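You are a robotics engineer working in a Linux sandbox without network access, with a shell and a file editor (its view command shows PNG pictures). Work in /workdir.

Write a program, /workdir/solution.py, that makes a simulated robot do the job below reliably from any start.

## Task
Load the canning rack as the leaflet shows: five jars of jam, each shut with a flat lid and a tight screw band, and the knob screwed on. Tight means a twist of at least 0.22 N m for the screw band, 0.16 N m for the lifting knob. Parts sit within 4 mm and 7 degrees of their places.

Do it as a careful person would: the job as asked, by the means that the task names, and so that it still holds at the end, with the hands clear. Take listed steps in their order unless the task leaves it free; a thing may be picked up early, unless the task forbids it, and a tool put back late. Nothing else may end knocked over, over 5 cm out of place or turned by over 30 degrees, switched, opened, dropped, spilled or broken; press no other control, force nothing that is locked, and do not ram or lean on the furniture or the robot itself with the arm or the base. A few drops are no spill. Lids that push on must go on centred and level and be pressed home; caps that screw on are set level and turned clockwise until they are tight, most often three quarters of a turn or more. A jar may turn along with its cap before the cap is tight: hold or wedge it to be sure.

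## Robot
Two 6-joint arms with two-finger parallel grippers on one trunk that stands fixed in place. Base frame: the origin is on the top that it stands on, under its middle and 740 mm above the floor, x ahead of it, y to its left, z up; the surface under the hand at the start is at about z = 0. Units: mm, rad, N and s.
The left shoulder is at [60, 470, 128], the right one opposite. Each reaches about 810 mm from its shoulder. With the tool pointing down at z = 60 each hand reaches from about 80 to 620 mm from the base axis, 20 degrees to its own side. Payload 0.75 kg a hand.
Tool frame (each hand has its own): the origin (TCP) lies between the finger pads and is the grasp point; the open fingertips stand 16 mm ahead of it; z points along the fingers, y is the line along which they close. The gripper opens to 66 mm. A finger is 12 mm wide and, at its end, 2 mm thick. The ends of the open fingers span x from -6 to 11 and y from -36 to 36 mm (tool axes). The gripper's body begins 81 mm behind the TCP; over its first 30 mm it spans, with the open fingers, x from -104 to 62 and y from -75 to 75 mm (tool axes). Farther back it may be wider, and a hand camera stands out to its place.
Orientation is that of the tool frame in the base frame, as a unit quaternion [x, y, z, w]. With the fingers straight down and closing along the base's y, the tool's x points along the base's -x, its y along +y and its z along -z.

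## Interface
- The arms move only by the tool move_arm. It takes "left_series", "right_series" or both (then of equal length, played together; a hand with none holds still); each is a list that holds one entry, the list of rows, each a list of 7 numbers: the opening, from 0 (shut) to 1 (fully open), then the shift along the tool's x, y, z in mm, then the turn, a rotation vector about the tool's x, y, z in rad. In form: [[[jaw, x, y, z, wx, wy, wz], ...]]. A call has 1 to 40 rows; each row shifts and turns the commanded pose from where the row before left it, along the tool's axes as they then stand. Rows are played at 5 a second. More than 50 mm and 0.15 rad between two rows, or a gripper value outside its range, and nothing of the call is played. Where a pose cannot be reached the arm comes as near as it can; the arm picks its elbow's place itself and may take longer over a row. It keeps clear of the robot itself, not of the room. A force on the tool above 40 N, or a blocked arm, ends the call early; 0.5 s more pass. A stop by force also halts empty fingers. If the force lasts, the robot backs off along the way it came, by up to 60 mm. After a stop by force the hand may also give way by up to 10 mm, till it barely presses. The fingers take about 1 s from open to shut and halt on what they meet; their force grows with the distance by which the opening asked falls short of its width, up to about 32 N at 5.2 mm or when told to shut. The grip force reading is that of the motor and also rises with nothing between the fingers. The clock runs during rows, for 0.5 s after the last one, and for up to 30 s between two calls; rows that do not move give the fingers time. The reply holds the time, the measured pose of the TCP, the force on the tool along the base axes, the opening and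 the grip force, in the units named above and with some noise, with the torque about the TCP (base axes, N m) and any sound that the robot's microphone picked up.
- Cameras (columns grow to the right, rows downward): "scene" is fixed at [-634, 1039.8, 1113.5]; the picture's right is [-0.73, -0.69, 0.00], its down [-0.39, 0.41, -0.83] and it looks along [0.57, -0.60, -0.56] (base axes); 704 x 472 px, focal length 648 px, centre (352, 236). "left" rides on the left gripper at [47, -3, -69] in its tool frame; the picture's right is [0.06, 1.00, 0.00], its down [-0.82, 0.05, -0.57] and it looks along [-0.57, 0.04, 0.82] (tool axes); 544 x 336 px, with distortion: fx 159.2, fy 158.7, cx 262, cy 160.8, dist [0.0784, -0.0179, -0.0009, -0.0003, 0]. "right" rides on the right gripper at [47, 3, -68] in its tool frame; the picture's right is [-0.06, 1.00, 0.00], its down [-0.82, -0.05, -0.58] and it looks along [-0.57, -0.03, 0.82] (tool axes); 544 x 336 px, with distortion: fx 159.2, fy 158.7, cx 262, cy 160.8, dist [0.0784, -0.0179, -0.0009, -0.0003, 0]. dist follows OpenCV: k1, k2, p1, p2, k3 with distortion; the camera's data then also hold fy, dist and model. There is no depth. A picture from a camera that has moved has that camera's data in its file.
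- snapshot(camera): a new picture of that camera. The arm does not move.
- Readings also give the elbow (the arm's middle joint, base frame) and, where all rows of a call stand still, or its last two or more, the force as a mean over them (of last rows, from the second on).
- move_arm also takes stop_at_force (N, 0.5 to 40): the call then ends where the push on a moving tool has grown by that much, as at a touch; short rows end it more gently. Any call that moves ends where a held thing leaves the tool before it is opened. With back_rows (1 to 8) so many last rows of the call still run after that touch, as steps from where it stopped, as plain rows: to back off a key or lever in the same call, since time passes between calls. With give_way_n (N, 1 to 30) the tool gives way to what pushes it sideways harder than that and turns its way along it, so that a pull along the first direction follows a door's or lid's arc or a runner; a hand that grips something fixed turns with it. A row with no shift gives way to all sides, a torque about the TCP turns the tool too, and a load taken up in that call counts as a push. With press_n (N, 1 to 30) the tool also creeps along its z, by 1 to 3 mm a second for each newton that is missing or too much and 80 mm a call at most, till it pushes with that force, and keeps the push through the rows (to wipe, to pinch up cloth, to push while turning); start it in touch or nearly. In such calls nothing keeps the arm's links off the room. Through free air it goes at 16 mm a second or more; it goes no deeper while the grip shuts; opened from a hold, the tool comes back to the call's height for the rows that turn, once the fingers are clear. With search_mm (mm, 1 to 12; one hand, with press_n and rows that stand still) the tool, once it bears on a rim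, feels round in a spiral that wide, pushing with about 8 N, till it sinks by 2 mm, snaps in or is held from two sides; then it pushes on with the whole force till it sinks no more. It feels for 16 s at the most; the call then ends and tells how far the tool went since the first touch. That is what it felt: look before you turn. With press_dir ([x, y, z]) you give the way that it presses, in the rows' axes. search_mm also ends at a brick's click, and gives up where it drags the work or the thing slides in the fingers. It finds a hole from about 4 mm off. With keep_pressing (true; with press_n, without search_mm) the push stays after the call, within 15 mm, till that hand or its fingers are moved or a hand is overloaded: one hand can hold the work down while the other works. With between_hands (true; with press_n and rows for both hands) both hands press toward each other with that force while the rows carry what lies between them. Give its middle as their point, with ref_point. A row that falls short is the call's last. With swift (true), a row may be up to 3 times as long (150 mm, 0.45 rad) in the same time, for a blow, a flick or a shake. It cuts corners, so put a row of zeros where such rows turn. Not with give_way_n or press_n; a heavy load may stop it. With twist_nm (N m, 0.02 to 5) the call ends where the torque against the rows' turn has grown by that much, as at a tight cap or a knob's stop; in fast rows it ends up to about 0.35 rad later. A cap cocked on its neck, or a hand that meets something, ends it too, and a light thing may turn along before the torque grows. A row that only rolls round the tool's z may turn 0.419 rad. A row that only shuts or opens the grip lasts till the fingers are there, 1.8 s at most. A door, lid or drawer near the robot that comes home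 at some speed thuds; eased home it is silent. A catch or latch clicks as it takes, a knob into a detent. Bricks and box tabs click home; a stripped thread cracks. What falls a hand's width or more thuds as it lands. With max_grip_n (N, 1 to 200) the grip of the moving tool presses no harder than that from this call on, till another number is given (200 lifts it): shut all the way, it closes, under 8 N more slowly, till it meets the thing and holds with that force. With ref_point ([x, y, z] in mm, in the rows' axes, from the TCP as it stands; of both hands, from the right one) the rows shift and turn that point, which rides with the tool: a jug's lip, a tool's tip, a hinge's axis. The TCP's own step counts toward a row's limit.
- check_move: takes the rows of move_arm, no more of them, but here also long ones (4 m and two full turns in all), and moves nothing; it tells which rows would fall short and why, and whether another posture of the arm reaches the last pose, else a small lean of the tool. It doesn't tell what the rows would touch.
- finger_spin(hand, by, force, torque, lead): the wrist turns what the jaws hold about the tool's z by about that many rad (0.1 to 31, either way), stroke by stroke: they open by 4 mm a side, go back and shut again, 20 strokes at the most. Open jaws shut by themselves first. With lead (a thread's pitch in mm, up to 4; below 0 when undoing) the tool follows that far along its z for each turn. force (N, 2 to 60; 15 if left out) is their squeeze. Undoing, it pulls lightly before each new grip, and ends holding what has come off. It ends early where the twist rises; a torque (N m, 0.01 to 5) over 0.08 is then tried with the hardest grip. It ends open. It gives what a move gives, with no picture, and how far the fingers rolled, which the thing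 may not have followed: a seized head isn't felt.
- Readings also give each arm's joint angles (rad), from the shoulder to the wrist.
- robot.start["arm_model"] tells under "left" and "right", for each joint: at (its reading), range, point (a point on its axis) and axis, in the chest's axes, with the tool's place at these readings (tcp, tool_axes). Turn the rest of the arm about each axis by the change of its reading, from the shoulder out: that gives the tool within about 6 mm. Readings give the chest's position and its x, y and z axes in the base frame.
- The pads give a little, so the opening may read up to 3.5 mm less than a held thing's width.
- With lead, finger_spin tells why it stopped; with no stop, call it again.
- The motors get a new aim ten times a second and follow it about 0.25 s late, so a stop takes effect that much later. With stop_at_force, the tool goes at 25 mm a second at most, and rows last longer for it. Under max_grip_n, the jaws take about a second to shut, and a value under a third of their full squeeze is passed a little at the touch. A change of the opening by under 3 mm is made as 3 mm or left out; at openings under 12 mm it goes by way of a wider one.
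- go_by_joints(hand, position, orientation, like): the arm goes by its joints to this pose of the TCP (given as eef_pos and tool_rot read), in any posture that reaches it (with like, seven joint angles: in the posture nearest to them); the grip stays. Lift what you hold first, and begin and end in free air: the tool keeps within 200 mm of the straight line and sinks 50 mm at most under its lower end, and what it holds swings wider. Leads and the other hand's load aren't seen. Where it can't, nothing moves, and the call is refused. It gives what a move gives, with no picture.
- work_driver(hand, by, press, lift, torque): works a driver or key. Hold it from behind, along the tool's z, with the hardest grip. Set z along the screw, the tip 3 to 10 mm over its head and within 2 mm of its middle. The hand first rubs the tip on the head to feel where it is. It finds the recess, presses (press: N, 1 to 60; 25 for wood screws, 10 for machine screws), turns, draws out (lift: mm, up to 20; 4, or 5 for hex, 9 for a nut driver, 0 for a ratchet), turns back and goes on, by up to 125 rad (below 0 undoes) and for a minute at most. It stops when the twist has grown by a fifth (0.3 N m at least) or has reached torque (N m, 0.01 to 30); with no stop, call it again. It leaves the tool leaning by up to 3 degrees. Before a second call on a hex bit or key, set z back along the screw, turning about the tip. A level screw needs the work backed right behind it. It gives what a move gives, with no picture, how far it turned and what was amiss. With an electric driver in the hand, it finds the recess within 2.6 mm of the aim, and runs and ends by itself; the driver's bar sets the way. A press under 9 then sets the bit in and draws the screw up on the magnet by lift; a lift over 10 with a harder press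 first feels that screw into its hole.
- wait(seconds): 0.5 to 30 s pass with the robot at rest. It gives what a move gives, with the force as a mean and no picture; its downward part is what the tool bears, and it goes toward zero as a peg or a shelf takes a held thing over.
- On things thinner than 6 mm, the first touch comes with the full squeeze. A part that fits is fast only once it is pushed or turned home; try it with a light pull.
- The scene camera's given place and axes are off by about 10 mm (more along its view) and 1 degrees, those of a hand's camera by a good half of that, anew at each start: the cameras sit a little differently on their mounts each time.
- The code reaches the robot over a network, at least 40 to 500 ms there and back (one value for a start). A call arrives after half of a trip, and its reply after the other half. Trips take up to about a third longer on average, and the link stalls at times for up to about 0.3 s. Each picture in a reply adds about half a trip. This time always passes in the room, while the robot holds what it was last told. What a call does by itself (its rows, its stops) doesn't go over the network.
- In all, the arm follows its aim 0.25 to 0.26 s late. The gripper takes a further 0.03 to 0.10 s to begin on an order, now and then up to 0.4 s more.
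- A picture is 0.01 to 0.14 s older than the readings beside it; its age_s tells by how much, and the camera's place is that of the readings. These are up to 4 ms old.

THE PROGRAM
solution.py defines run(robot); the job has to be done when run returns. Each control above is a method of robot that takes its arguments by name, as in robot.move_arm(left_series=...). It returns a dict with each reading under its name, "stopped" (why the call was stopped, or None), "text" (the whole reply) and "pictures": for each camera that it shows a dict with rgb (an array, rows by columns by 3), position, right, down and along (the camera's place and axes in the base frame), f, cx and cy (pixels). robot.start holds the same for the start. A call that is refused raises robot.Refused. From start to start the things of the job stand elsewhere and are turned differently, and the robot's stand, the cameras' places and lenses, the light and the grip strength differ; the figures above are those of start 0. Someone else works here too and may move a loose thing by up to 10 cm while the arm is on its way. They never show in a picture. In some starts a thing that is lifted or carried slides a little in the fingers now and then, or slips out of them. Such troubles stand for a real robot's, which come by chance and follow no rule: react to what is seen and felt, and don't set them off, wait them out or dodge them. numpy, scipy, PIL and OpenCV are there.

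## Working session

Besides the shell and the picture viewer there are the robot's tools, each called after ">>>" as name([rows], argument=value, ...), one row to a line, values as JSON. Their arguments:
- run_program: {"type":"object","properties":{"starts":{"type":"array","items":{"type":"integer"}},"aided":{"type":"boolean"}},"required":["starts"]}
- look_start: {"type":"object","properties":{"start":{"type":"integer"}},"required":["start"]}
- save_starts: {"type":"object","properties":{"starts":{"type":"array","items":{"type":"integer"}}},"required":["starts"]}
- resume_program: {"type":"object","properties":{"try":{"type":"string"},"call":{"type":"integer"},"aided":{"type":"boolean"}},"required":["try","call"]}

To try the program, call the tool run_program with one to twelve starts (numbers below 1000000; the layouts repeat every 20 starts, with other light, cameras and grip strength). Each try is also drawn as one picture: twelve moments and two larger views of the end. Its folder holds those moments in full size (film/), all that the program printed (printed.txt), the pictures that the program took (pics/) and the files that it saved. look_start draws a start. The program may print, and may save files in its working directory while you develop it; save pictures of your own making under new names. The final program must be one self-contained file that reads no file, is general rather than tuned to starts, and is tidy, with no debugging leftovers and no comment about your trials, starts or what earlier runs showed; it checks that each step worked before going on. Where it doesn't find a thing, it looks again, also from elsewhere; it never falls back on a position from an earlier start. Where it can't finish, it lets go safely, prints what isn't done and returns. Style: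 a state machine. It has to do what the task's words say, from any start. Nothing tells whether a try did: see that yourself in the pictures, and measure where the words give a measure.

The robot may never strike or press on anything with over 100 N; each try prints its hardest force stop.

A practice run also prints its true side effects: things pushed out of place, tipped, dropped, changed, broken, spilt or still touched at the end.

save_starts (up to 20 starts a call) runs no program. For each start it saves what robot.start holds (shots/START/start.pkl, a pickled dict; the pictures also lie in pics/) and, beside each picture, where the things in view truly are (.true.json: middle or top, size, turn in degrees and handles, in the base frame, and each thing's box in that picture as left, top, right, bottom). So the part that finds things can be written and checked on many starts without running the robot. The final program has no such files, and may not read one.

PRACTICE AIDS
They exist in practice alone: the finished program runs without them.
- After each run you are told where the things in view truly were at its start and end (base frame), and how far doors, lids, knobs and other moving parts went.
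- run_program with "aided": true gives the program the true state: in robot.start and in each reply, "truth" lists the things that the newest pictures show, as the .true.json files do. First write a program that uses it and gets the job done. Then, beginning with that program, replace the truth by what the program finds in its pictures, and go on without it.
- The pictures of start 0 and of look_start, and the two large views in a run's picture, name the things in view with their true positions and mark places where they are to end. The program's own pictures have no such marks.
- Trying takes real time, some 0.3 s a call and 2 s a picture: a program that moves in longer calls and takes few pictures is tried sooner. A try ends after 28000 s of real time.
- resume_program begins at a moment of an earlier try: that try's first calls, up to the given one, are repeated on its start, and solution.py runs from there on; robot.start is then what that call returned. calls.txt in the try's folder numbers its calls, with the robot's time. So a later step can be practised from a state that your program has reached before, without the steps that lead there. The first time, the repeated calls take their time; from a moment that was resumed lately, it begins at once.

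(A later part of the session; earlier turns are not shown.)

```bash
cd /workdir && cat dev/p6_job.py | sed -n 520,960p
```

```text
            pose = hand.within_reach(frame(hand_axes(heading), middle - 30 * abs(turn) * level(heading) + height * UP))
            if pose is not None and self.clearance(pose, FULL_OPENING, frame(origin=middle)) > 3:
                hand.travel(pose)
                views.append(hand.look())
        if not views:
            raise Trouble(f"the right hand can't look at {np.round(middle)}")
        return views

    def examine_knob(self):
        """Tells which way up the knob rests."""
        middle = self.thing[:3, 3] - MIDDLE[KNOB] * UP
        self.forget(KNOB, self.thing)
        self.thing, quality = fit_knob(self.views_round(middle, 55), middle)
        print('    knob', self.thing[:3, 3], self.thing[:3, 2], '%.2f' % quality)  #dbg
        if quality < 0.55:
            raise Trouble("the knob isn't where it was seen")
        return self.pick if self.thing[2, 2] > 0.85 else self.stand_up

    def examine_jar(self):
        """Tells how a fallen jar lies or leans."""
        middle = self.fallen.pop(0)
        self.thing, quality = fit_fallen_jar([self.without_jars(view) for view in self.views_round(middle, 105)], middle)
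        middle, axis = apply(self.thing, -MIDDLE[JAR] * UP), self.thing[:3, 2]
        print('    jar', middle, axis, '%.2f' % quality)  #dbg
        if quality < 0.5 or any(apart(self.rim(s, self.right), frame(origin=middle)) < 30 for s in self.slots if s.stage > EMPTY):
            raise Trouble("a fallen jar isn't where it was seen")
        if axis[2] < 0.4 and middle[2] < MAT_TOP + JAR.width / 2 + 5:
            self.thing = reaching(tilted_axes(LYING[JAR], heading_of(axis)), -MIDDLE[JAR] * UP, middle)
        return self.pick if axis[2] > 0.95 else self.stand_up

    def fallen_grasps(self, thing, leans):
        """The tool's poses that take a fallen thing, leaning toward its foot: (room, pose), the roomiest first."""
        hand, middle, grasps = self.right, apply(thing, -MIDDLE[self.kind] * UP), []
        way = heading_of(thing[:3, 2]) if thing[2, 2] > -0.85 else hand.bearing(middle) + np.pi / 2
        for lean, side in product(leans, (1, -1)):
            pose = reaching(hand_axes(way + np.pi * (side > 0), side * lean), [2.6, 0, 10], middle)
            back = shifted(pose, -40 * pose[:3, 2])
            if all(q is not None and q[4] > 0.3 for q in map(hand.posture, (pose, back, raised(back, 50)))):
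                grasps.append((self.clearance(pose, FULL_OPENING, frame(origin=middle)), pose))
        return sorted((g for g in grasps if g[0] > 0), key=lambda g: -g[0])

    def free_seats(self, tilt):
        """Poses at this tilt on the places that the jars or the fallen thing leave free, the roomiest first."""
        kind, posts = self.kind, self.obstacles()
        spots = [pose[:2, 3] for pose in self.taken[JAR]]
        spots += [np.mean(spots, 0)] if spots else []
        spots += [apply(self.thing, -MIDDLE[kind] * UP)[:2]] if kind is JAR else []
        rooms = [min((np.linalg.norm(posts[:, :2] - spot, axis=1) - posts[:, 2]).min(), np.linalg.norm(spot - self.rack[:2, 3]) - PLATE_RADIUS)
                 for spot in spots]
        spots = [np.r_[spots[k], MAT_TOP] for k in np.argsort(rooms)[::-1] if rooms[k] > np.hypot(kind.width, kind.height * (tilt > 0)) / 2 + 3]
        if tilt == 0:
            return [resting(kind, spot, 0, 0) for spot in spots]
        seats = [resting(kind, spot, tilt, way) for spot in spots for way in np.arange(0, 6, 0.5)]
        return sorted(seats, key=lambda seat: -sum(room for room, _ in self.fallen_grasps(seat, (0.8, 0.9))))

    def stand_up(self):
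        """Turns a fallen thing up, by a quarter turn at most; where the hand has no room to lean, it lays it elsewhere first."""
        hand, kind, tilt = self.right, self.kind, angle(self.thing[:3, 2], UP)
        raised_to = 0 if tilt < 2.2 else LYING[kind]
        leans = [lean for lean in (0, 0.3, 0.55, 0.72, 0.8, 0.9) if abs(tilt - raised_to - lean) < 1]
        self.fall, options = self.thing[:3, 3], []
        for leans, goal, detour in ((leans, raised_to, 0), ([0], max(tilt, LYING[kind]), 40)):
            for (room, pose), seat in product(self.fallen_grasps(self.thing, leans)[:4], self.free_seats(goal)[:3]):
                hand.held = inv(pose) @ self.thing
                heading, cost = self.best_heading(hand, lambda a: self.setting(hand, seat, a), seat)
                if heading is not None:
                    cost += detour + 50 * self.mishaps_at(pose) - 2 * min(room, 12) + 0.3 * len(options)
                    options.append((cost, pose, seat, heading))
        if not options:
            raise Trouble(f"the fallen {kind.name} can't be reached")
        return self.turn_up(*min(options, key=lambda option: option[0])[1:])

    def turn_up(self, pose, seat, heading):
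        """Takes the fallen thing with the tool at this pose and sets it on the seat."""
        hand, kind = self.right, self.kind
        print('    stand', pose[:3, 2], seat[:3, 3], seat[:3, 2], heading)  #dbg
        self.mishaps.append(pose)  # if it comes to another try, another grasp goes first
        hand.fly(shifted(pose, -40 * pose[:3, 2]), CLEAR)
        hand.settle_at(pose, within=1.5, step=10)
        hand.take(kind, self.thing, HANDLING[kind].grip)
        hand.fly(raised(self.setting(hand, seat, heading), 25), CLEAR)
        self.set_down(hand, seat, heading, 4, MAT_TOP + 2)
        self.withdraw(hand)
        middle, self.fall = apply(seat, -MIDDLE[kind] * UP), None
        if kind is JAR and seat[2, 2] < 0.5:
            self.fallen.insert(0, middle)
        else:
            self.forget(kind, seat)
            self.loose[kind].append((frame(origin=[*middle[:2], kind.top]), 1.0))
        return self.find

    def pick(self):
        """Measures the thing from close by, takes it and lifts it."""
        kind, hand, how = self.kind, self.hand, HANDLING[self.kind]
        self.forget(kind, self.thing)
        for _ in range(3):
            guess = self.thing
            lean, heading = self.best_lean(hand, kind, guess, self.seat)
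            hand.move(hand.above(shifted(self.grasp(kind, guess, heading, lean), (how.depth + 28) * guess[:3, 2] * [1, 1, 0]), guess[2, 3] + 44))
            view = hand.look()
            self.thing, quality = fit_standing(kind, view, guess, 2.5, 0.07)
            print('    near', self.thing[:3, 3].round(1), self.thing[:3, 2], '%.2f %.2f' % (quality, face_share(kind, view, self.thing)), lean)  #dbg
            if not is_there(kind, view, self.thing, quality):
                self.note(kind, view)
                raise Trouble(f"the {kind.name} isn't where it was seen")
            if angle(self.thing[:3, 2], UP) < 0.085:
                self.thing = upright(self.thing)
            if apart(self.thing, guess) < 4 and angle(self.thing[:3, 2], guess[:3, 2]) < 0.08:
                break
        pose, axis = self.grasp(kind, self.thing, heading, lean), self.thing[:3, 2]
        if how.depth > 15:
            hand.move(shifted(pose, (how.depth + 8) * axis), settle=0)
        hand.line_up(pose, TIP, 2.0, axis)
        hand.inch(TIP, apply(pose, TIP))
        print('    at', apply(hand.pose, TIP) - apply(pose, TIP), difference(hand.pose, pose)[3:])  #dbg
        hand.take(kind, self.thing, how.grip)
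        if apart(self.thing, self.rack) > PLATE_RADIUS:
            self.taken[kind].append(self.thing)
        hand.move(shifted(pose, 15 * axis), hand.above(pose, pose[2, 3] + 32), step=[10, 20])
        hand.check_hold(hand.look())
        return self.place

    def place(self):
        """Carries the thing to its place and sets it in."""
        kind, hand, slot, how = self.kind, self.hand, self.slot, HANDLING[self.kind]
        for _ in range(3):
            seat = self.seat
            heading = self.best_heading(hand, lambda a: self.setting(hand, seat, a), seat)[0]
            if heading is None:
                raise Trouble(f"the {kind.name}'s place can't be reached")
            if kind is KNOB:
                heading, sweep = self.free_sweep(hand, seat, 5.2)
            self.carry(hand, self.setting(hand, seat, heading), how.hover)
            self.resume = self.plan if kind is KNOB else self.inspect
            view = hand.look()
            hand.check_hold(view)
            if not self.follow_rack(view, hand is self.right) and not self.jar_shows(hand, view):
                raise Trouble("the rack doesn't show")
            if apart(self.seat, seat) < 8:
                break
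        if kind is BAND:
            return self.hook_on(heading)
        for nudge in NUDGES:
            *aside, left = self.set_down(hand, shifted(self.seat, [*nudge, 0]), heading, how.entry, how.beyond) + [*nudge, 0]
            if kind is KNOB and left < 4.0 and self.thread_takes(hand, sweep):
                slot.stage, slot.turned = STARTED, sweep
                self.withdraw(hand)
                return self.plan
            if kind is not KNOB and left < 4.0 - how.beyond and (kind is not LID or np.hypot(*aside) < 1.8):
                self.withdraw(hand)
                return self.inspect
            hand.move(raised(hand.pose, how.entry + 18 - left), step=10)
            hand.check_hold(hand.look())
        raise Trouble(f"the {kind.name} doesn't go into its place")

    def hook_on(self, heading):
        """Sets a band on tilted: its low edge feels for the neck, then the rest swings down over the lid."""
        hand, seat = self.hand, self.seat
        foot, pose = apply(hand.held, -BAND.height * UP), self.setting(hand, seat, heading)
        place = apply(pose, foot)

        def tilted(side, share):
            return reaching(rot(0.24 * share * np.cross(UP, side)) @ pose[:3, :3], foot, place - 2 * side + (1.5 + 6.5 * share) * UP)

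        sides = [level(hand.bearing(place) + turn) for turn in (np.pi, 2.2, -2.2, 1.4, -1.4, 0)]
        sides = [side for side in sides if hand.posture(raised(tilted(side, 1), 20)) is not None]
        if not sides:
            raise Trouble("the band can't be tilted at its place")
        side = max(sides, key=lambda s: min(self.clearance(tilted(s, 1), BAND.width, seat), 10))
        hand.line_up(shifted(tilted(side, 1), 5.5 * side), foot, 7)
        for out in (3.5, -3):
            hand.inch(foot, place + out * side + 8 * UP, free=False)
            print('      hook', (apply(hand.pose, foot) - place) @ np.array([side, np.cross(UP, side), UP]).T, '%.1f' % wrap(heading_of(side) - hand.bearing(place)))  #dbg
        hand.move(*(tilted(side, share) for share in np.linspace(0.8, 0, 5)), free=False)
        print('      hook', (apply(hand.pose, foot) - place) @ np.array([side, np.cross(UP, side), UP]).T)  #dbg
        if not hand.holds():
            raise Trouble("the band slipped out of the fingers")
        if (apply(hand.pose, foot) - place)[2] > 6:
            hand.move(raised(hand.pose, 18), step=10)
            self.resume = self.centre_lid
            raise Trouble("the band doesn't go over the lid")
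        hand.inch(foot, place - HANDLING[BAND].beyond * UP, free=False)
        print('      down 0', apply(hand.pose, foot) - place)  #dbg
        self.withdraw(hand)
        return self.inspect

    def inspect(self):
        """Checks that the thing sits in its place; one that sits badly is centred or taken again."""
        kind, hand, slot, seat = self.kind, self.hand, self.slot, self.seat
        self.resume = self.inspect
        self.park(self.other(hand))
        for view in self.views_of(hand, seat, *self.best_lean(hand, kind, seat)):
            seen, quality = fit_thing(kind, [view], seat, [2.5, 2.5, 0.5, 0.01, 0.01] if kind is LID else [2.5, 2.5, 2.5, 0.05, 0.05])
            face = face_share(kind, view, seen)
            print('    placed', seen[:3, 3].round(1), difference(seen, seat)[:5], '%.2f %.2f' % (quality, face), 'jam %.3f' % share_of(view, "jam", seat, [14, 17, 19, 21]))  #dbg
            if kind is LID:
                off = apart(seen, shifted(seat, 1.4 * unit((view.eye - seat[:3, 3]) * [1, 1, 0])))  # the thread makes it seem nearer
                sits = face > 0.7 and (quality < 0.5 or off < 3 + slot.shifts) and share_of(view, "jam", seat, [14, 17, 19, 21]) < 0.02
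            else:
                sits = face > 0.3 and quality > 0.6 and np.linalg.norm(difference(seen, seat) * [1, 1, 1, 40, 40, 0]) < 5.0
            if sits:
                if kind is JAR:
                    slot.rims["right"] = frame(origin=[*seen[:2, 3], JAR.top])
                slot.stage += 1
                return self.plan
            if kind is LID and face > 0.5 and slot.shifts < 5:
                return self.centre_lid
            self.thing, quality = fit_thing(kind, [view], seat, [6, 6, 4, 0.15, 0.15])
            print('    badly', self.thing[:3, 3].round(1), difference(self.thing, seat)[:5], '%.2f %.2f' % (quality, face_share(kind, view, self.thing)))  #dbg
            if quality > 0.7 and face_share(kind, view, self.thing) > 0.5 and np.linalg.norm(difference(self.thing, seat) * [1, 1, 1, 40, 40, 0]) > 4.5:
                return self.pick
        if kind is LID:
            slot.rims.pop("left", None)  # the jar has to show open before another lid comes
        return self.plan

    def centre_lid(self):
        """Takes a lid that lies off the middle of its jar by its very edge, above the neck, and moves it over."""
        hand, rim = self.right, self.rim(self.slot, self.right)
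        self.kind, self.slot.stage, self.resume = LID, JARRED, self.inspect
        self.slot.shifts += 1
        self.park(self.left)
        bearing = hand.bearing(rim[:3, 3])
        lid = self.look_at(hand, LID, raised(rim, 4), 0, bearing, [6, 6, 0.5, 0.03, 0.03])
        if lid is None:
            raise Trouble("a lid doesn't show on its jar")
        heading = bearing + wrap(2 * (heading_of(lid[:3, 3] - rim[:3, 3]) - bearing)) / 2
        for height in (2.4, 1.2, 0.0, -1.2):
            pose = reaching(hand_axes(heading), TIP, [*lid[:2, 3], rim[2, 3] + height])
            hand.line_up(pose, TIP, 2.0)
            hand.inch(TIP, apply(pose, TIP))
            hand.set_jaw(0, max_grip_n=HANDLING[LID].grip)
            print('    edge', hand.width, apply(hand.pose, TIP) - rim[:3, 3])  #dbg
            if hand.width > LID.width - 4:
                break
            hand.set_jaw(FULL_OPENING)
        self.thing = lid
        hand.take(LID, lid, HANDLING[LID].grip)
        hand.move(raised(hand.pose, 13), step=7)
        hand.check_hold(hand.look())
        self.set_down(hand, raised(rim, HANDLING[LID].rest), heading, 4, -1)
        self.withdraw(hand)
        return self.inspect

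    # ---- states: screwing

    def run_down(self):
        """Turns a band down its thread until the jar turns along."""
        hand, slot = self.right, self.slot
        self.park(self.left)
        guess = raised(self.rim(slot, hand), HANDLING[BAND].rest)
        heading, sweep = self.free_sweep(hand, guess, 3.4)
        top = self.look_at(hand, BAND, guess, 0, heading, [2.5, 2.5, 2.5, 0.03, 0.03])
        if top is None:
            raise Trouble("a band doesn't show")
        print('    sweep', heading - hand.bearing(top[:3, 3]), sweep)  #dbg
        strokes = int(np.ceil(9.4 / sweep))
        for stroke in range(strokes):
            sunk = min(BAND_TRAVEL, THREAD_LEAD * slot.turned / (2 * np.pi))
            hand.settle_at(frame(hand_axes(heading), [*top[:2, 3], guess[2, 3] + 8 - sunk]), within=1.5, step=12)
            hand.grip(BAND.width)
            was = hand.pose  #dbg
            turned = hand.play(hand.bear(9) + hand.roll(sweep))
            print('    stroke', turned, hand.width, '%.2f' % hand.twist, hand.pose[:3, 3] - was[:3, 3])  #dbg
            slot.turned += sweep
            hand.let_go()
            if not turned:
                raise Trouble("the hand was stopped while it turned a band")
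            if stroke < strokes - 1:
                hand.play(hand.roll(-sweep))
        hand.move(raised(hand.pose, 36), step=15)
        seen, quality = fit_thing(BAND, [hand.look()], raised(top, -BAND_TRAVEL), [2.5, 2.5, 2.5, 0.03, 0.03])
        print('    after', seen[:3, 3].round(1), difference(seen, top)[:5], '%.2f' % quality)  #dbg
        if quality > 0.6:
            change = (seen[:3, 3] - slot.rims.get("right", seen)[:3, 3]) * [1, 1, 0]
            slot.rims = {side: shifted(rim, change) for side, rim in slot.rims.items()}
        hand.rise(CLEAR)
        if quality > 0.6 and seen[2, 3] > guess[2, 3] - 0.4 * BAND_TRAVEL:
            raise Trouble("a band didn't go down its thread")
        slot.stage = SEATED
        return self.plan

    def review(self):
        """Looks from above at what was only glimpsed where the hands will need the room."""
        hand, guess = self.right, self.glimpses()[0]
        self.forget(KNOB, guess)
        self.park(self.left)
        hand.fly(frame(hand_axes(hand.bearing(guess[:3, 3])), [*guess[:2, 3], CLEAR]), CLEAR)
        self.loose[KNOB] += [(pose, 1.0) for pose, _ in find_things(KNOB, hand.look(), guess[:2, 3] - 25, guess[:2, 3] + 25)]
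        return self.plan

    def tighten(self):
        """One hand holds the jar while the other twists its band tight."""
        slot = self.slot
        holder, way = self.best_hands(self.rim(slot, self.right))
        turner = self.other(holder)
        self.park(turner)
        if holder.q[4] > 0:
            self.park(holder)
        hold = holding_jar(self.rim(slot, holder), way)
        back = shifted(hold, 25 * level(way))
        holder.jaw = turner.jaw = 1.0
        holder.swing_to(holder.posture(raised(back, 110), -1))
        holder.move(raised(back, 15))
        holder.settle_at(back, within=1.5)
        holder.look()  #dbg
        holder.move(hold, step=10)
        print('    holder', difference(holder.pose, hold))  #dbg
        holder.grip(JAR.width)
        holder.play(holder.bear(0))
        print('    holder', holder.width, difference(holder.pose, hold))  #dbg
        guess = raised(self.rim(slot, turner), HANDLING[BAND].rest - BAND_TRAVEL)
        turner.fly(raised(turning_band(guess, way), 65), CLEAR)
        top, quality = fit_thing(BAND, [turner.look()], guess, [2.5, 2.5, 1.5, 0.02, 0.02])
        print('    band', difference(top, guess)[:5], '%.2f' % quality)  #dbg
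        pose = turning_band(top if quality > 0.55 else guess, way)
        turner.move(raised(pose, 18))
        turner.settle_at(pose, within=1.5, step=8)
        turner.grip(BAND.width)
        before, slot.borne = slot.borne, turner.wring(BAND_TWIST, 0.025)
        slot.stage = TIGHT if slot.borne > 0.75 or min(slot.borne, before) > 0.6 else SEATED if slot.borne > 0.45 else STARTED
        self.withdraw(turner)
        self.park(turner)
        self.withdraw(holder)
        if slot.stage != TIGHT:
            raise Trouble("a band didn't come tight")
        return self.plan

    def screw_knob(self):
        """Turns the knob down the post: quickly in a soft grip, near its seat slowly in a hard one. Then twists it tight."""
        hand, post, tight = self.right, self.post, False
        self.park(self.left)
        heading, sweep = self.free_sweep(hand, self.seat, 5.2)
        for view in self.views_of(hand, self.seat, 0, heading):
            view.hide(self.seat, KNOB.width / 2 + 2, KNOB.height)
            if self.follow_rack(view, True):
                break
        else:
            raise Trouble("the rack doesn't show")
        middle, height = self.seat[:2, 3], self.seat[2, 3] - 6
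        hand.travel(frame(hand_axes(heading), [*middle, height + 40]))
        for _ in range(10):
            sunk = KNOB_LEAD * min(post.turned, KNOB_THREAD) / (2 * np.pi)
            hand.settle_at(frame(hand_axes(heading), [*middle, height - sunk]), within=1.5, step=12)
            hand.grip(KNOB.width, 16)
            was = hand.pose  #dbg
            start, quick = hand.q[5], np.clip(KNOB_THREAD - 1.0 - post.turned, 0.05, sweep)
            free = hand.play(hand.roll(quick), twist_nm=0.13) and hand.twist < 0.13
            print('    stroke', free, hand.width, '%.2f %.2f' % (hand.twist, hand.q[5]), hand.pose[:3, 3] - was[:3, 3], hand.reply['stopped'])  #dbg
            if quick < sweep or not free:
                hand.grip(KNOB.width)
                hand.play(hand.bear(12))  # the push keeps the rack from turning along
                rest = max(0.1, sweep - hand.roll_sign * (hand.q[5] - start))
                if not hand.play(hand.roll(rest, 0.07), twist_nm=0.1) or hand.twist > 0.13:
                    print('    slow', hand.width, '%.2f %.2f' % (hand.twist, hand.q[5]), hand.pose[:3, 3] - was[:3, 3], hand.reply['stopped'])  #dbg
                    tight = hand.wring(KNOB_TWIST, 0.014) > 0.75
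            post.turned += hand.roll_sign * (hand.q[5] - start)
            middle = hand.pose[:2, 3]  # the light rack goes where the fingers take it
            hand.let_go()
            if tight:
                break
            hand.play(hand.roll(hand.roll_sign * (start - hand.q[5])))
        hand.move(raised(hand.pose, 35), hand.above(hand.pose, CLEAR + 20), step=[15, 30])
        print('    knob', post.turned, tight, middle - self.seat[:2, 3])  #dbg
        if not tight or post.turned < 0.75 * KNOB_THREAD:
            raise Trouble("the knob isn't down and tight")
        post.stage = TIGHT
        return self.plan

    # ---- states: the end

    def finish(self):
        """Takes the hands clear."""
        for hand in sorted(self.hands.values(), key=lambda h: h.q[4] < 0):
            self.park(hand)
        print("Done: five jars are shut tight in the rack, and the knob is screwed on.")

    def recover(self):
        """Gets both hands free after a step that did not work; what they hold goes back where it came from."""
        for hand in sorted(self.hands.values(), key=lambda h: h.q[4] < 0):
            hand.play(hand.still(1))
            self.mishaps.append(hand.pose)
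            if hand.kind is not None:
                self.fall = (self.thing if hand.holds() else hand.pose)[:3, 3]
            if hand.holds():
                hand.check_hold(hand.look())
                heading = self.best_heading(hand, lambda a: self.setting(hand, self.thing, a), self.thing)[0]
                if heading is None:
                    heading = hand.bearing(self.thing[:3, 3])
                self.carry(hand, self.setting(hand, self.thing, heading), 35)
                self.set_down(hand, self.thing, heading, 8, HANDLING[hand.kind].beyond)
            self.withdraw(hand)
            hand.jaw, hand.kind = 1.0, None
            if hand.q[4] < 0:
                self.park(self.other(hand))
                self.park(hand)
        return self.resume

    def give_up(self):
        """Lets go, takes the hands clear and prints what isn't done."""
        for hand in sorted(self.hands.values(), key=lambda h: h.q[4] < 0):
            for step in (self.withdraw, Hand.let_go, self.park):
                try:
                    step(hand)
                except self.troubles as trouble:
                    print(f"give_up: {trouble}")
        for stage, what in ((JARRED, "jars aren't in the rack"), (LIDDED, "lids aren't on"), (STARTED, "bands aren't on"), (TIGHT, "bands aren't tight")):
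            count = sum(slot.stage < stage for slot in self.slots)
            if count:
                print(f"Not done: {count} of the 5 {what}.")
        if self.post.stage < TIGHT:
            print("Not done: the knob isn't screwed tight.")

    def step(self, state):
        """Runs a state and gives the next. A state that keeps coming up with nothing gained ends the job."""
        progress = (state.__name__, self.resume.__name__ if self.slot is None else sum(s.stage for s in self.slots + [self.post]))
        self.tries[progress] += 1
        if self.tries[progress] > MOST_TRIES:
            return self.give_up
        try:
            return state()
        except self.troubles as trouble:
            print(f"{state.__name__}: {trouble}")
            print('    TROUBLE')  #dbg
            return self.recover


def run(robot):
    job = Job(robot)
    state = job.fit_cameras
    while state is not None:
        state = job.step(state)
```

```bash
cd /workdir && cat dev/p5_hand.py && cat dev/head.txt
```

```text
# ---------------------------------------------------------------- a hand with its camera

OFFSET_SPREAD = np.radians([1.3, 0.5, 0.5, 3.0, 2.2, 2.5])


def box(*spans):
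    return np.stack(np.meshgrid(*[np.linspace(a, b, int(np.ceil((b - a) / 12)) + 1) for a, b in spans]), -1).reshape(-1, 3)


def gripper_points(width):
    """Points of the gripper in the tool frame: fingers, rail, bracket, camera and wrist."""
    fingers = [(x, side * (width / 2 + y), 16 - h) for h in range(0, 97, 6) for side in (1, -1)
               for x in np.linspace(max(-2.3 - 0.365 * h, -28), min(7.5 + 0.2 * h, 20), 3 + h // 16)
               for y in (0.1 * h, min(2 + 0.44 * h, 34))]
    return np.vstack([fingers, box((-28, 22), (-75, 75), (-108, -81)), box((-106, -20), (-25, 25), (-140, -94)),
                      box((30, 62), (-16, 16), (-88, -57)), box((-28, 28), (-35, 35), (-230, -108))])


class Hand(Arm):
    """An arm with its camera, and the pose in the tool frame of what it holds."""

    def __init__(self, robot, side):
        super().__init__(robot, side)
        self.nominal = inv(self.tool) @ camera_pose(robot.start["pictures"][side])
        self.mount, self.cast = self.nominal, np.zeros(2)
        self.kind = self.held = self.sureness = None

    def look(self):
        return View(self.robot.snapshot(camera=self.side)["pictures"][self.side], self.pose, self.mount, self.width, self.cast)

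    def bearing(self, point):
        return heading_of(point - self.shoulder)

    def within_reach(self, pose):
        """The pose, with the fingers leant from or toward the shoulder as far as the reach needs; or None."""
        axis = np.cross(level(self.bearing(pose[:3, 3])), UP)
        for lean in (0, 0.06, -0.06, 0.12, -0.12, 0.2, -0.2, 0.3, -0.3, 0.4, -0.4, 0.5, -0.5, 0.65):
            leant = nudged(pose, np.r_[0, 0, 0, lean * axis])
            if self.posture(leant) is not None:
                return leant
        return None

    def above(self, pose, height):
        """The pose at this height, within reach."""
        high = self.within_reach(raised(pose, height - pose[2, 3]))
        if high is None:
            raise Trouble(f"the {self.side} arm can't get above {np.round(pose[:3, 3])}")
        return high

    def eased(self, pose):
        """A pose on the way, leant into easy reach where that can be done."""
        leant = self.within_reach(pose)
        return pose if leant is None else leant

    def travel(self, pose, step=45.0):
        """To a far pose in free air, at an even height."""
        heights = np.linspace(self.pose[2, 3], pose[2, 3], 9)[1:]
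        way = [self.eased(raised(stop, height - stop[2, 3])) for stop, height in zip(self.way_to(pose, 8), heights)]
        gaps = [difference(b, a) for a, b in zip([self.pose] + way, way)]
        size = max(max(np.linalg.norm(g[:3]) / step, np.linalg.norm(g[3:]) / 0.12) for g in gaps)
        self.move(*(way if size > 0.6 else way[1::2] if size > 0.25 else way[-1:]), step=step)

    def rise(self, height):
        if self.pose[2, 3] < height - 12:
            self.move(self.above(self.pose, height), settle=0)

    def fly(self, pose, height):
        """Up to the height, across, and down to the pose if that is lower."""
        self.rise(height)
        self.travel(self.above(pose, max(height, pose[2, 3])))
        if pose[2, 3] < height - 1:
            self.move(pose)

    def carry(self, pose, obstacles, floor):
        """Takes what it holds to the pose or above it: gently, and no higher than the floor and the obstacles on the way ask.

        An obstacle is (x, y, radius, top).
        """
        gap = difference(pose, self.pose)
        way = [self.pose, *self.way_to(pose, int(max(np.linalg.norm(gap[:3]) / 13, np.linalg.norm(gap[3:]) / 0.1)) + 1)]
        sunk = 1.1 * self.kind.height  # it may slide a little
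        foot = np.vstack([share * self.kind.width * RADIAL[::6] for share in (0.5, 0.2)]) - sunk * UP
        points, needs = np.vstack([gripper_points(self.width), apply(self.held, foot)]), []
        for stop in way:
            places = apply(stop, points)
            near = np.linalg.norm(places[:, None, :2] - obstacles[:, :2], axis=2) < obstacles[:, 2] + 10
            tops = np.maximum(np.where(near, obstacles[:, 3], 0).max(1), floor)
            needs.append(stop[2, 3] + (tops + 12 - places[:, 2]).max())
        needs[0], needs[-1] = max(needs[0], self.pose[2, 3]), max(needs[-1], pose[2, 3])
        heights = [max(need - 0.8 * apart(stop, other) for need, other in zip(needs, way)) for stop in way]
        print('    carry', np.round(heights[::3]), heights[-1] - pose[2, 3])  #dbg
        self.move(*(self.above(stop, height) for stop, height in zip(way, heights)), step=24)

    def line_up(self, pose, point, height, axis=UP):
        """Brings the tool over the pose, so that one of its points stands this far up the axis from its place."""
        place = apply(pose, point)
        goal = self.solve(pose, self.q + self.offsets)
        if goal is None:
            raise Trouble(f"the {self.side} arm can't reach {np.round(place)}")
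        start = self.forward(self.inched(goal, point, place + (height + 10) * axis))[0]
        self.move(start, step=20, settle=3)
        if apart(self.pose, start) > 3:
            self.move(start)
        for more in (4.5, 2.5, 1.2, 0):
            off = apply(self.pose, point) - place
            if off @ axis < height - 0.5 or (more < 4 and np.linalg.norm(np.cross(off, axis)) < 0.45):
                break
            self.inch(point, place + min(height + more, off @ axis - 0.8) * axis)
            print('      inch', apply(self.pose, point) - place - (height + more) * axis)  #dbg

    def lower(self, pose, point, entry, beyond):
        """Down to a pose whose last stretch is a fit, and a little beyond, pressing lightly; gives how far the point is off."""
        self.line_up(pose, point, entry + 2.5)
        place = apply(pose, point)
        for height in np.linspace(entry, -beyond, int(np.clip((entry + beyond) / 3.4, 1, 3)) + 1)[1:]:
            self.inch(point, place + height * UP, free=False)
            left = apply(self.pose, point) - place
            print('      down', '%.1f' % height, left, self.reply[self.side + '_contact_force'])  #dbg
            if not 2 - beyond < left[2] < height + 2.2:
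                break
        return left

    def grip(self, width, force=200):
        """Shuts the fingers on a thing of this width."""
        self.set_jaw(0, max_grip_n=force)
        if not -6 < self.width - width < 3:
            raise Trouble(f"the {self.side} fingers shut to {self.width:.0f} mm on a thing of {width:.0f} mm")

    def wring(self, twist, step):
        """Twists what the fingers grip, step by step, up to this torque about the upright; gives the share that it bore.

        Where the fingers slip before that, the third highest reading counts.
        """
        shares = [0.0] * 3
        for _ in range(12):
            if not self.play(self.roll(step, step / 2 + 1e-6)):
                break
            about_upright = self.reply[self.side + "_moment"][2]
            print('      twist %.2f %.2f' % (self.twist, about_upright))  #dbg
            shares.append(min(self.twist, about_upright / 0.75) / twist)
            if shares[-1] > 1 or self.twist > 1.5 * twist:
                return 1.0
        return sorted(shares)[-3]

    def take(self, kind, thing, force):
        """Shuts the fingers on the thing at this pose."""
        self.grip(kind.width, force)
        self.kind, self.held, self.sureness = kind, inv(self.pose) @ thing, 0.6
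        self.held[1, 3] = 0

    def let_go(self):
        """Eases the arm and opens the fingers."""
        rows = self.bear(0) + self.still(1)
        self.jaw, self.kind = 1.0, None
        self.play(rows + self.still(3))

    def holds(self):
        return self.kind is not None and 0.45 * self.kind.width < self.width < self.kind.width + 5

    def check_hold(self, view):
        """Measures how the thing sits in the fingers and leaves it out of the view; tells whether it shows clearly."""
        if not self.holds():
            raise Trouble(f"the {self.kind.name} slipped out of the fingers")
        own = copy(view)
        own.tool = np.eye(4)
        down = -self.held[:3, 2] * min(1.0, self.kind.height / 40)
        held, quality = fit_thing(self.kind, [own], self.held, [1.5, 0.5, 1.5, 0.015, 0.06])
        if quality < 0.75:
            fits = [fit_thing(self.kind, [own], shifted(self.held, slide * down), [4, 0.5, 4, 0.03, 0.2]) for slide in (0, 8, 16)]
            better = max(fits, key=lambda f: f[1])
            held, quality = better if better[1] > quality + 0.1 else (held, quality)
        print('    held', held[:3, 3].round(1), held[:3, 2], '%.2f' % quality, 'was', self.held[:3, 3].round(1), self.held[:3, 2], self.width)  #dbg
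        slid = np.linalg.norm(difference(held, self.held) * [1, 1, 0.7, 25, 25, 0]) > 2.5
        needed = 0.87 if self.kind is LID else 0.6  # a lid has little room to slide, and its edge is easily mistaken
        if quality > (needed if slid else self.sureness):
            self.held, self.sureness = held, quality
        view.hide(view.tool @ self.held, self.kind.width / 2 + 2, self.kind.height)
        return quality > 0.55


def find_offsets(hands, sightings):
    """Sets the arms' joint offsets from (hand, joint readings, rack in the tool frame) of a rack at rest.

    Gives the rack's pose and the hands of the sightings that agree with it.
    """
    roughs = [hand.forward(q)[0] @ seen for hand, q, seen in sightings]
    rough = min(roughs, key=lambda r: sum(angle(r[:3, 0], other[:3, 0]) for other in roughs))
    start = frame(rot(UP * heading_of(rough[:3, 0])), rough[:3, 3] * [1, 1, 0])

    def rack(x):
        return nudged(start, np.r_[x[12:14], 0, 0, 0, x[14]])

    def misfit(x):
        offsets = dict(zip(hands, x[:12].reshape(2, 6)))
        return np.concatenate([difference(hand.forward(q + offsets[hand])[0] @ seen, rack(x)) * [1, 1, 1, 250, 250, 250]
                               for hand, q, seen in sightings])

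    x = np.zeros(15)
    for scale in (20, 3, 0.5):
        x = fit(misfit, x, np.r_[OFFSET_SPREAD, OFFSET_SPREAD, 60, 60, 0.3], scale)
    for hand, offsets in zip(hands, x[:12].reshape(2, 6)):
        hand.offsets = offsets
    print("    misfit", np.abs(misfit(x)).reshape(-1, 6).max(1))  #dbg
    return rack(x), [s[0] for s, errors in zip(sightings, misfit(x).reshape(-1, 6)) if np.abs(errors).max() < 3.5]
"""Loads the canning rack: five jars, a flat lid and a tight screw band on each, and the lifting knob.

The hand cameras first give their own places on the hands and the errors of the joint readings. The right
hand then carries the empty rack to where both arms reach it. Each thing is found, measured from close by,
taken, measured again in the fingers, set in and checked by a picture. One hand holds each jar while the
other twists its band tight. Job is the state machine; a step that did not work is undone and tried anew.
"""
```

```bash
cd /workdir && cat dev/p4_things.py && cat dev/p1_base.py
```

```text
# ---------------------------------------------------------------- jars, lids, bands and the knob

RADIAL = np.array([level(a) for a in np.linspace(0, 2 * np.pi, 72, endpoint=False)])
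OPPONENT = np.array([[0.17, 1.0, 0.35], [0.17, -1.0, 0.35], [0.17, 0.0, -0.7]])
MAT_TOP = 8.0
FAR_SIDE = 540.0  # beyond it stand the leaflet, with its pictures of the things, and maybe a wall


class Kind:
    """A round thing. Its pose has the origin in the middle of its top and z up its axis.

    Each ring of its outline is (radius, height, side, inner, tint). Side 1 is the arc toward the
    camera and -1 the far one; an inner ring is seen against what lies inside it; tint is 1 where the
    kind's colour is on the thing's own side of the ring and -1 where it is on the other.
    """

    def __init__(self, name, width, height, top, slant, colour, face, rings):
        self.name, self.width, self.height, self.top, self.slant = name, width, height, top, slant
        self.colour, self.face, self.rings = colour, face, np.array(rings, float)

    def outline(self, view, pose):
        """Points of the outline that the view shows, their pixels, the way into the thing and their tints."""
        eye = apply(inv(pose), view.eye)
        radius, height, side, inner, _ = self.rings.T[:, :, None]
        points = radius[..., None] * RADIAL + height[..., None] * UP
        sight = unit(eye - points)
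        shown = (sight * RADIAL).sum(2) * side > 0.03
        for k in np.flatnonzero(inner):
            passing = points + sight * ((height[k] - height) / sight[..., 2])[..., None]
            blocked = (inner > 0) & (np.hypot(passing[..., 0], passing[..., 1]) > radius[k] - 0.3)
            blocked[k] = False
            shown &= ~blocked
        ring, place = np.nonzero(shown)
        points, inward = points[shown], RADIAL[place] * (2 * inner[ring] - 1)
        uv = view.project(points, pose)
        normals = unit(view.project(points + np.cross(UP, inward), pose) - uv)[:, ::-1] * [1, -1]
        normals *= np.sign(((view.project(points + inward, pose) - uv) * normals).sum(1))[:, None]
        clear = view.shows(uv - 3 * normals) & view.shows(uv)
        return points[clear], uv[clear], normals[clear], self.rings[ring[clear], 4]


JAR = Kind("jar", 55, 66, 72, 0.17, "glossy jam", (0, 17), [(21.5, -8.9, -1, 1, -1), (20.9, 0, 1, 1, -1), (24.4, 0.2, -1, 0, 0)])
LID = Kind("lid", 50, 5, 19, 0.05, "steel", (0, 23), [(25.05, 0, -1, 0, 1), (25.1, -0.5, 1, 0, 1)])
BAND = Kind("band", 57, 15, 21, 0.15, "gold", (21, 28), [(28.6, -0.5, -1, 0, 1), (20.5, -0.5, 1, 1, 1), (28.1, -15.8, 1, 0, 1)])
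KNOB = Kind("knob", 32, 26, 26, 0.05, "black", (0, 14), [(15.7, -2.2, -1, 0, 1), (15.7, -13.6, 1, 0, 1)])
LYING = {KNOB: 1.71, JAR: np.pi / 2}  # the tilt of one that rests on its side
MIDDLE = {KNOB: 7.0, JAR: 33.0}  # how far below its top a fallen one is gripped


def hull(*rings):
    """Points of a convex round part, from its (radius, height) rings."""
    return np.vstack([radius * RADIAL[::3] + height * UP for radius, height in rings])


KNOB_PARTS = [hull((13.5, 0), (15.5, -2), (15.5, -12), (8, -17)), hull((8, -17), (8, -26))]  # head and stem
JAR_PARTS = [hull((24.5, -63)), hull((24.5, -62), (24.5, -16)), hull((24.5, -15), (24.5, 0)), hull((20, -4))]  # foot, jam, neck, mouth


def colour_edges(view, uv, normals, reach):
    """Where the colour first leaves the background's, along each normal; and whether it does so clearly."""
    for span, softness in ((reach, 12.0), (1.0, 1e3)):
        places, steps = across(uv, normals, span)
        colours = sample(view.rgb, places) @ OPPONENT
        gap = np.linalg.norm(colours - colours[:, :3].mean(1, keepdims=True), axis=2)
        offsets, rise = steepest(gap * softness / (gap + softness), steps, span)
        uv = uv + offsets[:, None] * normals
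    return uv, rise > 3.0


def search_outline(kind, views, guess, spread):
    """The nudge of the guess, out of many random ones, that lays the outline on the strongest edges."""
    draws, middle, scatter = np.random.default_rng(0), np.zeros(6), np.diag(spread ** 2)
    for gap in (4.0, 3.0, 2.5, 2.0, 1.5):
        tries = draws.multivariate_normal(middle, scatter, 250)
        turns = Rotation.from_rotvec(tries[:, 3:]).as_matrix() @ guess[:3, :3]
        scores = -0.004 * ((tries / spread) ** 2).sum(1)
        for view in views:
            points, _, normals, tints = kind.outline(view, nudged(guess, middle))
            uv = view.project(points @ turns.transpose(0, 2, 1) + (guess[:3, 3] + tries[:, :3])[:, None])
            within, without = uv + gap * normals, uv - gap * normals
            contrast = np.linalg.norm((sample(view.rgb, within) - sample(view.rgb, without)) @ OPPONENT, axis=2)
            colour = view.colours[kind.colour]
            marks = contrast / (contrast + 20) + 0.5 * tints * (sample(colour, within) - sample(colour, without))
            scores += marks.sum(1) / max(len(points), 20) / len(views)
        best = tries[np.argsort(-scores)[:20]]
        middle, scatter = best.mean(0), 1.5 * np.cov(best.T) + np.diag((0.04 * spread) ** 2)
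    return middle


def fit_thing(kind, views, guess, spread, search=True):
    """The pose near the guess that fits the outline in these views, and the share of the outline that bears it out."""
    spread = np.r_[spread, 1e-6]
    x = search_outline(kind, views, guess, spread) if search else np.zeros(6)

    def misfit(x):
        pose = nudged(guess, x)
        return np.concatenate([((view.project(points, pose) - uv) * normals).sum(1) for view, points, uv, normals in edges])

    for reach in (3, 2, 1.5):
        edges, count = [], 0
        for view in views:
            points, uv, normals, _ = kind.outline(view, nudged(guess, x))
            uv, clear = colour_edges(view, uv, normals, reach)
            edges.append((view, points[clear], uv[clear], normals[clear]))
            count += len(points)
        if count < 25:
            return guess, 0.0
        x = fit(misfit, x, spread, 0.25 * reach, 3)
    return nudged(guess, x), float((np.abs(misfit(x)) < 0.7).sum() / max(count, 45))


def fit_standing(kind, view, guess, spread, slant):
    """Fits a thing that may stand tilted. One view can feign a tilt, so an upright fit goes first if it is as good."""
    straight = fit_thing(kind, [view], upright(guess), [spread, spread, spread, 0.02, 0.02])
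    tilted = fit_thing(kind, [view], guess, [spread, spread, spread, slant, slant])
    return tilted if tilted[1] > straight[1] + 0.04 and angle(tilted[0][:3, 2], UP) < 0.55 else straight


def dark_edges(view, middle):
    """Seen from above round a place: cells whose sum over a shape is the length of its outline that is dark within."""
    shade, seen, _ = view.plan(np.log(view.grey + 5), middle - 36, middle + 35.5, middle[2], 1.0)
    slopes = np.array(np.gradient(blur(shade, 1.2))) * seen
    slopes /= np.linalg.norm(slopes, axis=0) + 0.03
    return np.gradient(slopes[0], axis=0) + np.gradient(slopes[1], axis=1)


def tilted_axes(tilt, way):
    """The axes of a thing whose top is tilted toward a heading."""
    return rot(tilt * np.cross(UP, level(way)))


def paint(parts, pose, eye, middle, size):
    """Seen from above round a place: for each cell, the number (from 1) of the part that the eye sees there, or 0."""
    shape = np.zeros((size, size), np.uint8)
    sights = [apply(pose, part) - eye for part in parts]
    for k in np.argsort([-np.linalg.norm(rays.mean(0)) for rays in sights]):
        cells = (eye + sights[k] * (middle[2] - eye[2]) / sights[k][:, 2:] - middle + size / 2)[:, 1::-1]
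        cv2.fillConvexPoly(shape, cv2.convexHull((16 * cells).astype(np.int32)), int(k) + 1, shift=4)
    return shape


def best_rest(match, middle, depth, starts, spread, rounds):
    """The pose that matches best, and how well, by a random search from each (tilt, way); its middle lies at this depth."""
    def pose_of(x):
        return reaching(tilted_axes(*x[3:]), -depth * UP, middle + x[:3])

    draws, fits = np.random.default_rng(0), []
    for tilt, way in starts:
        x = np.array([0, 0, 0, tilt, way])
        for width in np.geomspace(1, 0.1, rounds):
            x = max([x, *(x + width * np.array(spread) * draws.normal(size=(30, 5)))], key=lambda v: match(pose_of(v)))
        fits.append((pose_of(x), match(pose_of(x)) - 0.01 * tilt))
    return max(fits, key=lambda f: f[1])


def fit_knob(views, middle):
    """The pose of the knob near a place, whichever way up it rests, and the share of its outline that shows there."""
    patches, several = [(view.eye, dark_edges(view, middle)) for view in views], len(views) > 1

    def match(pose):
        shapes = [(paint(KNOB_PARTS, pose, eye, middle, len(edges)) > 0, edges) for eye, edges in patches]
        return np.mean([edges[shape].sum() / (3.8 * np.sqrt(shape.sum() + 50)) for shape, edges in shapes])

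    starts = [(0, 0), (np.pi, 0), *product((1.1, LYING[KNOB]), np.arange(0, 6, np.pi / 4))]
    return best_rest(match, middle, 10, starts, [5, 5, 4 * several, 0, 0.4], 24 if several else 4)


def jar_marks(view, middle):
    """Seen from above round a place: how each cell speaks for the background and for each part of a jar."""
    jam, seen, _ = view.plan(view.colours["glossy jam"], middle - 60, middle + 59.5, middle[2], 1.0)
    blue = view.plan(np.log(view.rgb[..., 2] + 5), middle - 60, middle + 59.5, middle[2], 1.0)[0]
    pale = np.clip((blue - np.median(blue[jam < 0.5])) / 0.3, 0, 1)
    return seen * np.array([0 * jam, jam / 2, 2 * jam - 1, pale * (1 - jam) - jam, 2 * jam - 1])


def fit_fallen_jar(views, middle):
    """The pose of a jar that lies or leans near a place, and how much of it the colours bear out."""
    patches, several = [(view.eye, jar_marks(view, middle)) for view in views], len(views) > 1

    def match(pose):
        shapes = [(paint(JAR_PARTS, pose, eye, middle, marks.shape[1]), marks) for eye, marks in patches]
        return np.mean([np.take_along_axis(marks, shape[None], 0).sum() for shape, marks in shapes]) / 2800

    starts = product((0.7, LYING[JAR]), np.arange(0, 6, np.pi / 3))
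    return best_rest(match, middle, JAR.height / 2, starts, [7, 7, 5 * several, 0.15 * several, 0.4], 20 if several else 6)


def resting(kind, place, tilt, way):
    """The pose of a jar or the knob at rest on a place, with its top tilted toward a heading."""
    axes = tilted_axes(tilt, way)
    points = np.vstack(KNOB_PARTS) if kind is KNOB else hull((kind.width / 2, 0), (kind.width / 2, -kind.height))
    return frame(axes, place + MIDDLE[kind] * axes[:, 2] * [1, 1, 0] - (points @ axes[2]).min() * UP)


def disc(inside, outside, cell):
    steps = np.arange(-np.ceil(outside / cell), np.ceil(outside / cell) + 1) * cell
    radii = np.hypot(*np.meshgrid(steps, steps))
    kernel = ((radii >= inside) & (radii <= outside)).astype(np.float32)
    return kernel / kernel.sum()


def likely_places(kind, view, low, high, height):
    """Places at this height where a patch of the kind's colour and size shows, the best first."""
    colour, seen, points = view.plan(view.colours[kind.colour], np.subtract(low, 40), np.add(high, 40), height, 2.0)
    seen = (seen & (np.linalg.norm((points - view.eye)[..., :2], axis=2) < 1.7 * (view.eye[2] - height))).astype(np.float32)

    def share(inside, outside):
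        kernel = disc(inside, outside, 2.0)
        shown = cv2.filter2D(seen, -1, kernel, borderType=cv2.BORDER_CONSTANT)
        return cv2.filter2D(colour * seen, -1, kernel, borderType=cv2.BORDER_CONSTANT) / (shown + 0.02), shown

    inside, outside = kind.face
    score, shown = share(inside, outside)
    score = score - 0.8 * share(outside + 5, outside + 10)[0] - (0.3 * share(0, inside - 7)[0] if inside else 0)
    score = blur(np.where(shown > 0.7, score, 0), 1.0)
    peaks = (score == ndimage.maximum_filter(score, 11)) & (score > 0.3)
    places = points[peaks][np.argsort(-score[peaks])]
    return [p for p in places if (p[:2] > low).all() and (p[:2] < high).all()][:12]


def share_of(view, colour, pose, radii):
    """How much of these circles round the pose's origin has the colour, of what the view shows of them."""
    uv = view.project(RADIAL * np.reshape(radii, (-1, 1, 1)), pose).reshape(-1, 2)
    shown = view.shows(uv)
    return float(sample(view.colours[colour], uv)[shown].sum() / max(shown.sum(), 1))


def face_share(kind, view, pose):
    inside, outside = kind.face
    return share_of(view, kind.colour, pose, np.linspace(inside + 1.5, outside - 3, 3))


def is_there(kind, view, pose, quality):
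    """Tells whether a fit bears a thing out. Glare may take the colour of its face."""
    return pose[2, 3] > kind.height - 7 and (quality > 0.85 or (quality > 0.6 and face_share(kind, view, pose) > 0.3))


def find_things(kind, view, low, high, *guesses):
    """The things of a kind that the view shows at the guesses or in a stretch of the table: (pose, quality) each."""
    found, heights = [], [kind.top, kind.height] if kind is LID else [kind.top]  # a lid may have fallen off its stand
    places = [place for height in heights for place in likely_places(kind, view, low, high, height)]
    for place in places + [guess[:3, 3] for guess in guesses]:
        if any(np.linalg.norm(pose[:3, 3] - place) < 0.6 * kind.width for pose, _ in found):
            continue
        if kind is KNOB:
            pose, quality = fit_knob([view], place - 6 * UP)
            pose = frame(origin=[*apply(pose, -7 * UP)[:2], kind.top])
        else:
            pose, quality = fit_standing(kind, view, frame(origin=place), 4, kind.slant)
        if quality < 0.6 or not kind.height - 8 < pose[2, 3] < kind.top + 14 or (kind is not KNOB and face_share(kind, view, pose) < 0.4):
            continue
        table = share_of(view, "table", frame(origin=pose[:3, 3]), kind.width / 2 + np.array([10, 18]))
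        if table > (0.8 if pose[0, 3] > FAR_SIDE else 0.35) or (kind is KNOB and quality > 0.68 and pose[0, 3] < FAR_SIDE):
            found.append((pose, quality))
    return found


def find_fallen_jars(view, low, high):
    """The middles of the jars in a stretch of the table that the view shows and that aren't left out of it."""
    found = []
    for place in likely_places(JAR, view, low, high, MAT_TOP + JAR.width / 2)[:4]:
        pose, quality = fit_fallen_jar([view], place)
        middle = apply(pose, -MIDDLE[JAR] * UP)
        print('    fallen?', middle, pose[:3, 2], '%.2f' % quality)  #dbg
        if quality > 0.6 and middle[0] < FAR_SIDE and all(np.linalg.norm(middle - other) > 45 for other in found):
            found.append(middle)
    return found
from collections import Counter, namedtuple
from copy import copy
from functools import cached_property
from itertools import product

import cv2
import numpy as np
from scipy import ndimage
from scipy.optimize import least_squares
from scipy.spatial import cKDTree
from scipy.spatial.transform import Rotation

# ---------------------------------------------------------------- geometry (mm, rad)

UP = np.array([0.0, 0.0, 1.0])


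def unit(v):
    v = np.asarray(v, float)
    return v / (np.linalg.norm(v, axis=-1, keepdims=True) + 1e-12)


def rot(v):
    """The rotation matrix of a rotation vector."""
    return cv2.Rodrigues(np.asarray(v, float).reshape(3, 1))[0]


def rotvec(m):
    return Rotation.from_matrix(m).as_rotvec()


def frame(rotation=None, origin=(0.0, 0.0, 0.0)):
    pose = np.eye(4)
    if rotation is not None:
        pose[:3, :3] = rotation
    pose[:3, 3] = origin
    return pose


def inv(pose):
    return frame(pose[:3, :3].T, -pose[:3, :3].T @ pose[:3, 3])


def apply(pose, points):
    return np.asarray(points, float) @ pose[:3, :3].T + pose[:3, 3]


def shifted(pose, by):
    return frame(pose[:3, :3], pose[:3, 3] + by)


def raised(pose, by):
    return shifted(pose, UP * by)


def nudged(pose, x):
    """The pose shifted by x[:3] and turned about its own origin by x[3:], in the outer axes."""
    return frame(rot(x[3:]) @ pose[:3, :3], pose[:3, 3] + x[:3])


def difference(pose, other):
    """The x for which nudged(other, x) is pose."""
    return np.r_[pose[:3, 3] - other[:3, 3], rotvec(pose[:3, :3] @ other[:3, :3].T)]


def swing(a, b):
    """The shortest rotation that takes direction a to direction b."""
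    a, b = unit(a), unit(b)
    axis = np.cross(a, b)
    return rot(unit(axis) * np.arctan2(np.linalg.norm(axis), a @ b))


def angle(a, b):
    return float(np.arccos(np.clip(unit(a) @ unit(b), -1, 1)))


def apart(a, b):
    """The level distance between two poses."""
    return float(np.linalg.norm(a[:2, 3] - b[:2, 3]))


def upright(pose):
    return frame(swing(pose[:3, 2], UP) @ pose[:3, :3], pose[:3, 3])


def wrap(a):
    return (a + np.pi) % (2 * np.pi) - np.pi


def heading_of(v):
    return float(np.arctan2(v[1], v[0]))


def level(a):
    """The level unit vector of a heading."""
    return np.array([np.cos(a), np.sin(a), 0.0])


def hand_axes(heading, lean=0.0):
    """Tool axes with the fingers down, the camera facing the heading and the fingers leant toward it."""
    return rot(UP * heading) @ rot([0, -lean, 0]) @ np.diag([-1.0, 1.0, -1.0])


def reaching(axes, point, place):
    """The tool's pose with these axes that has its own point at the place."""
    return frame(axes, place - axes @ point)


class Trouble(Exception):
    """A step did not work."""
```

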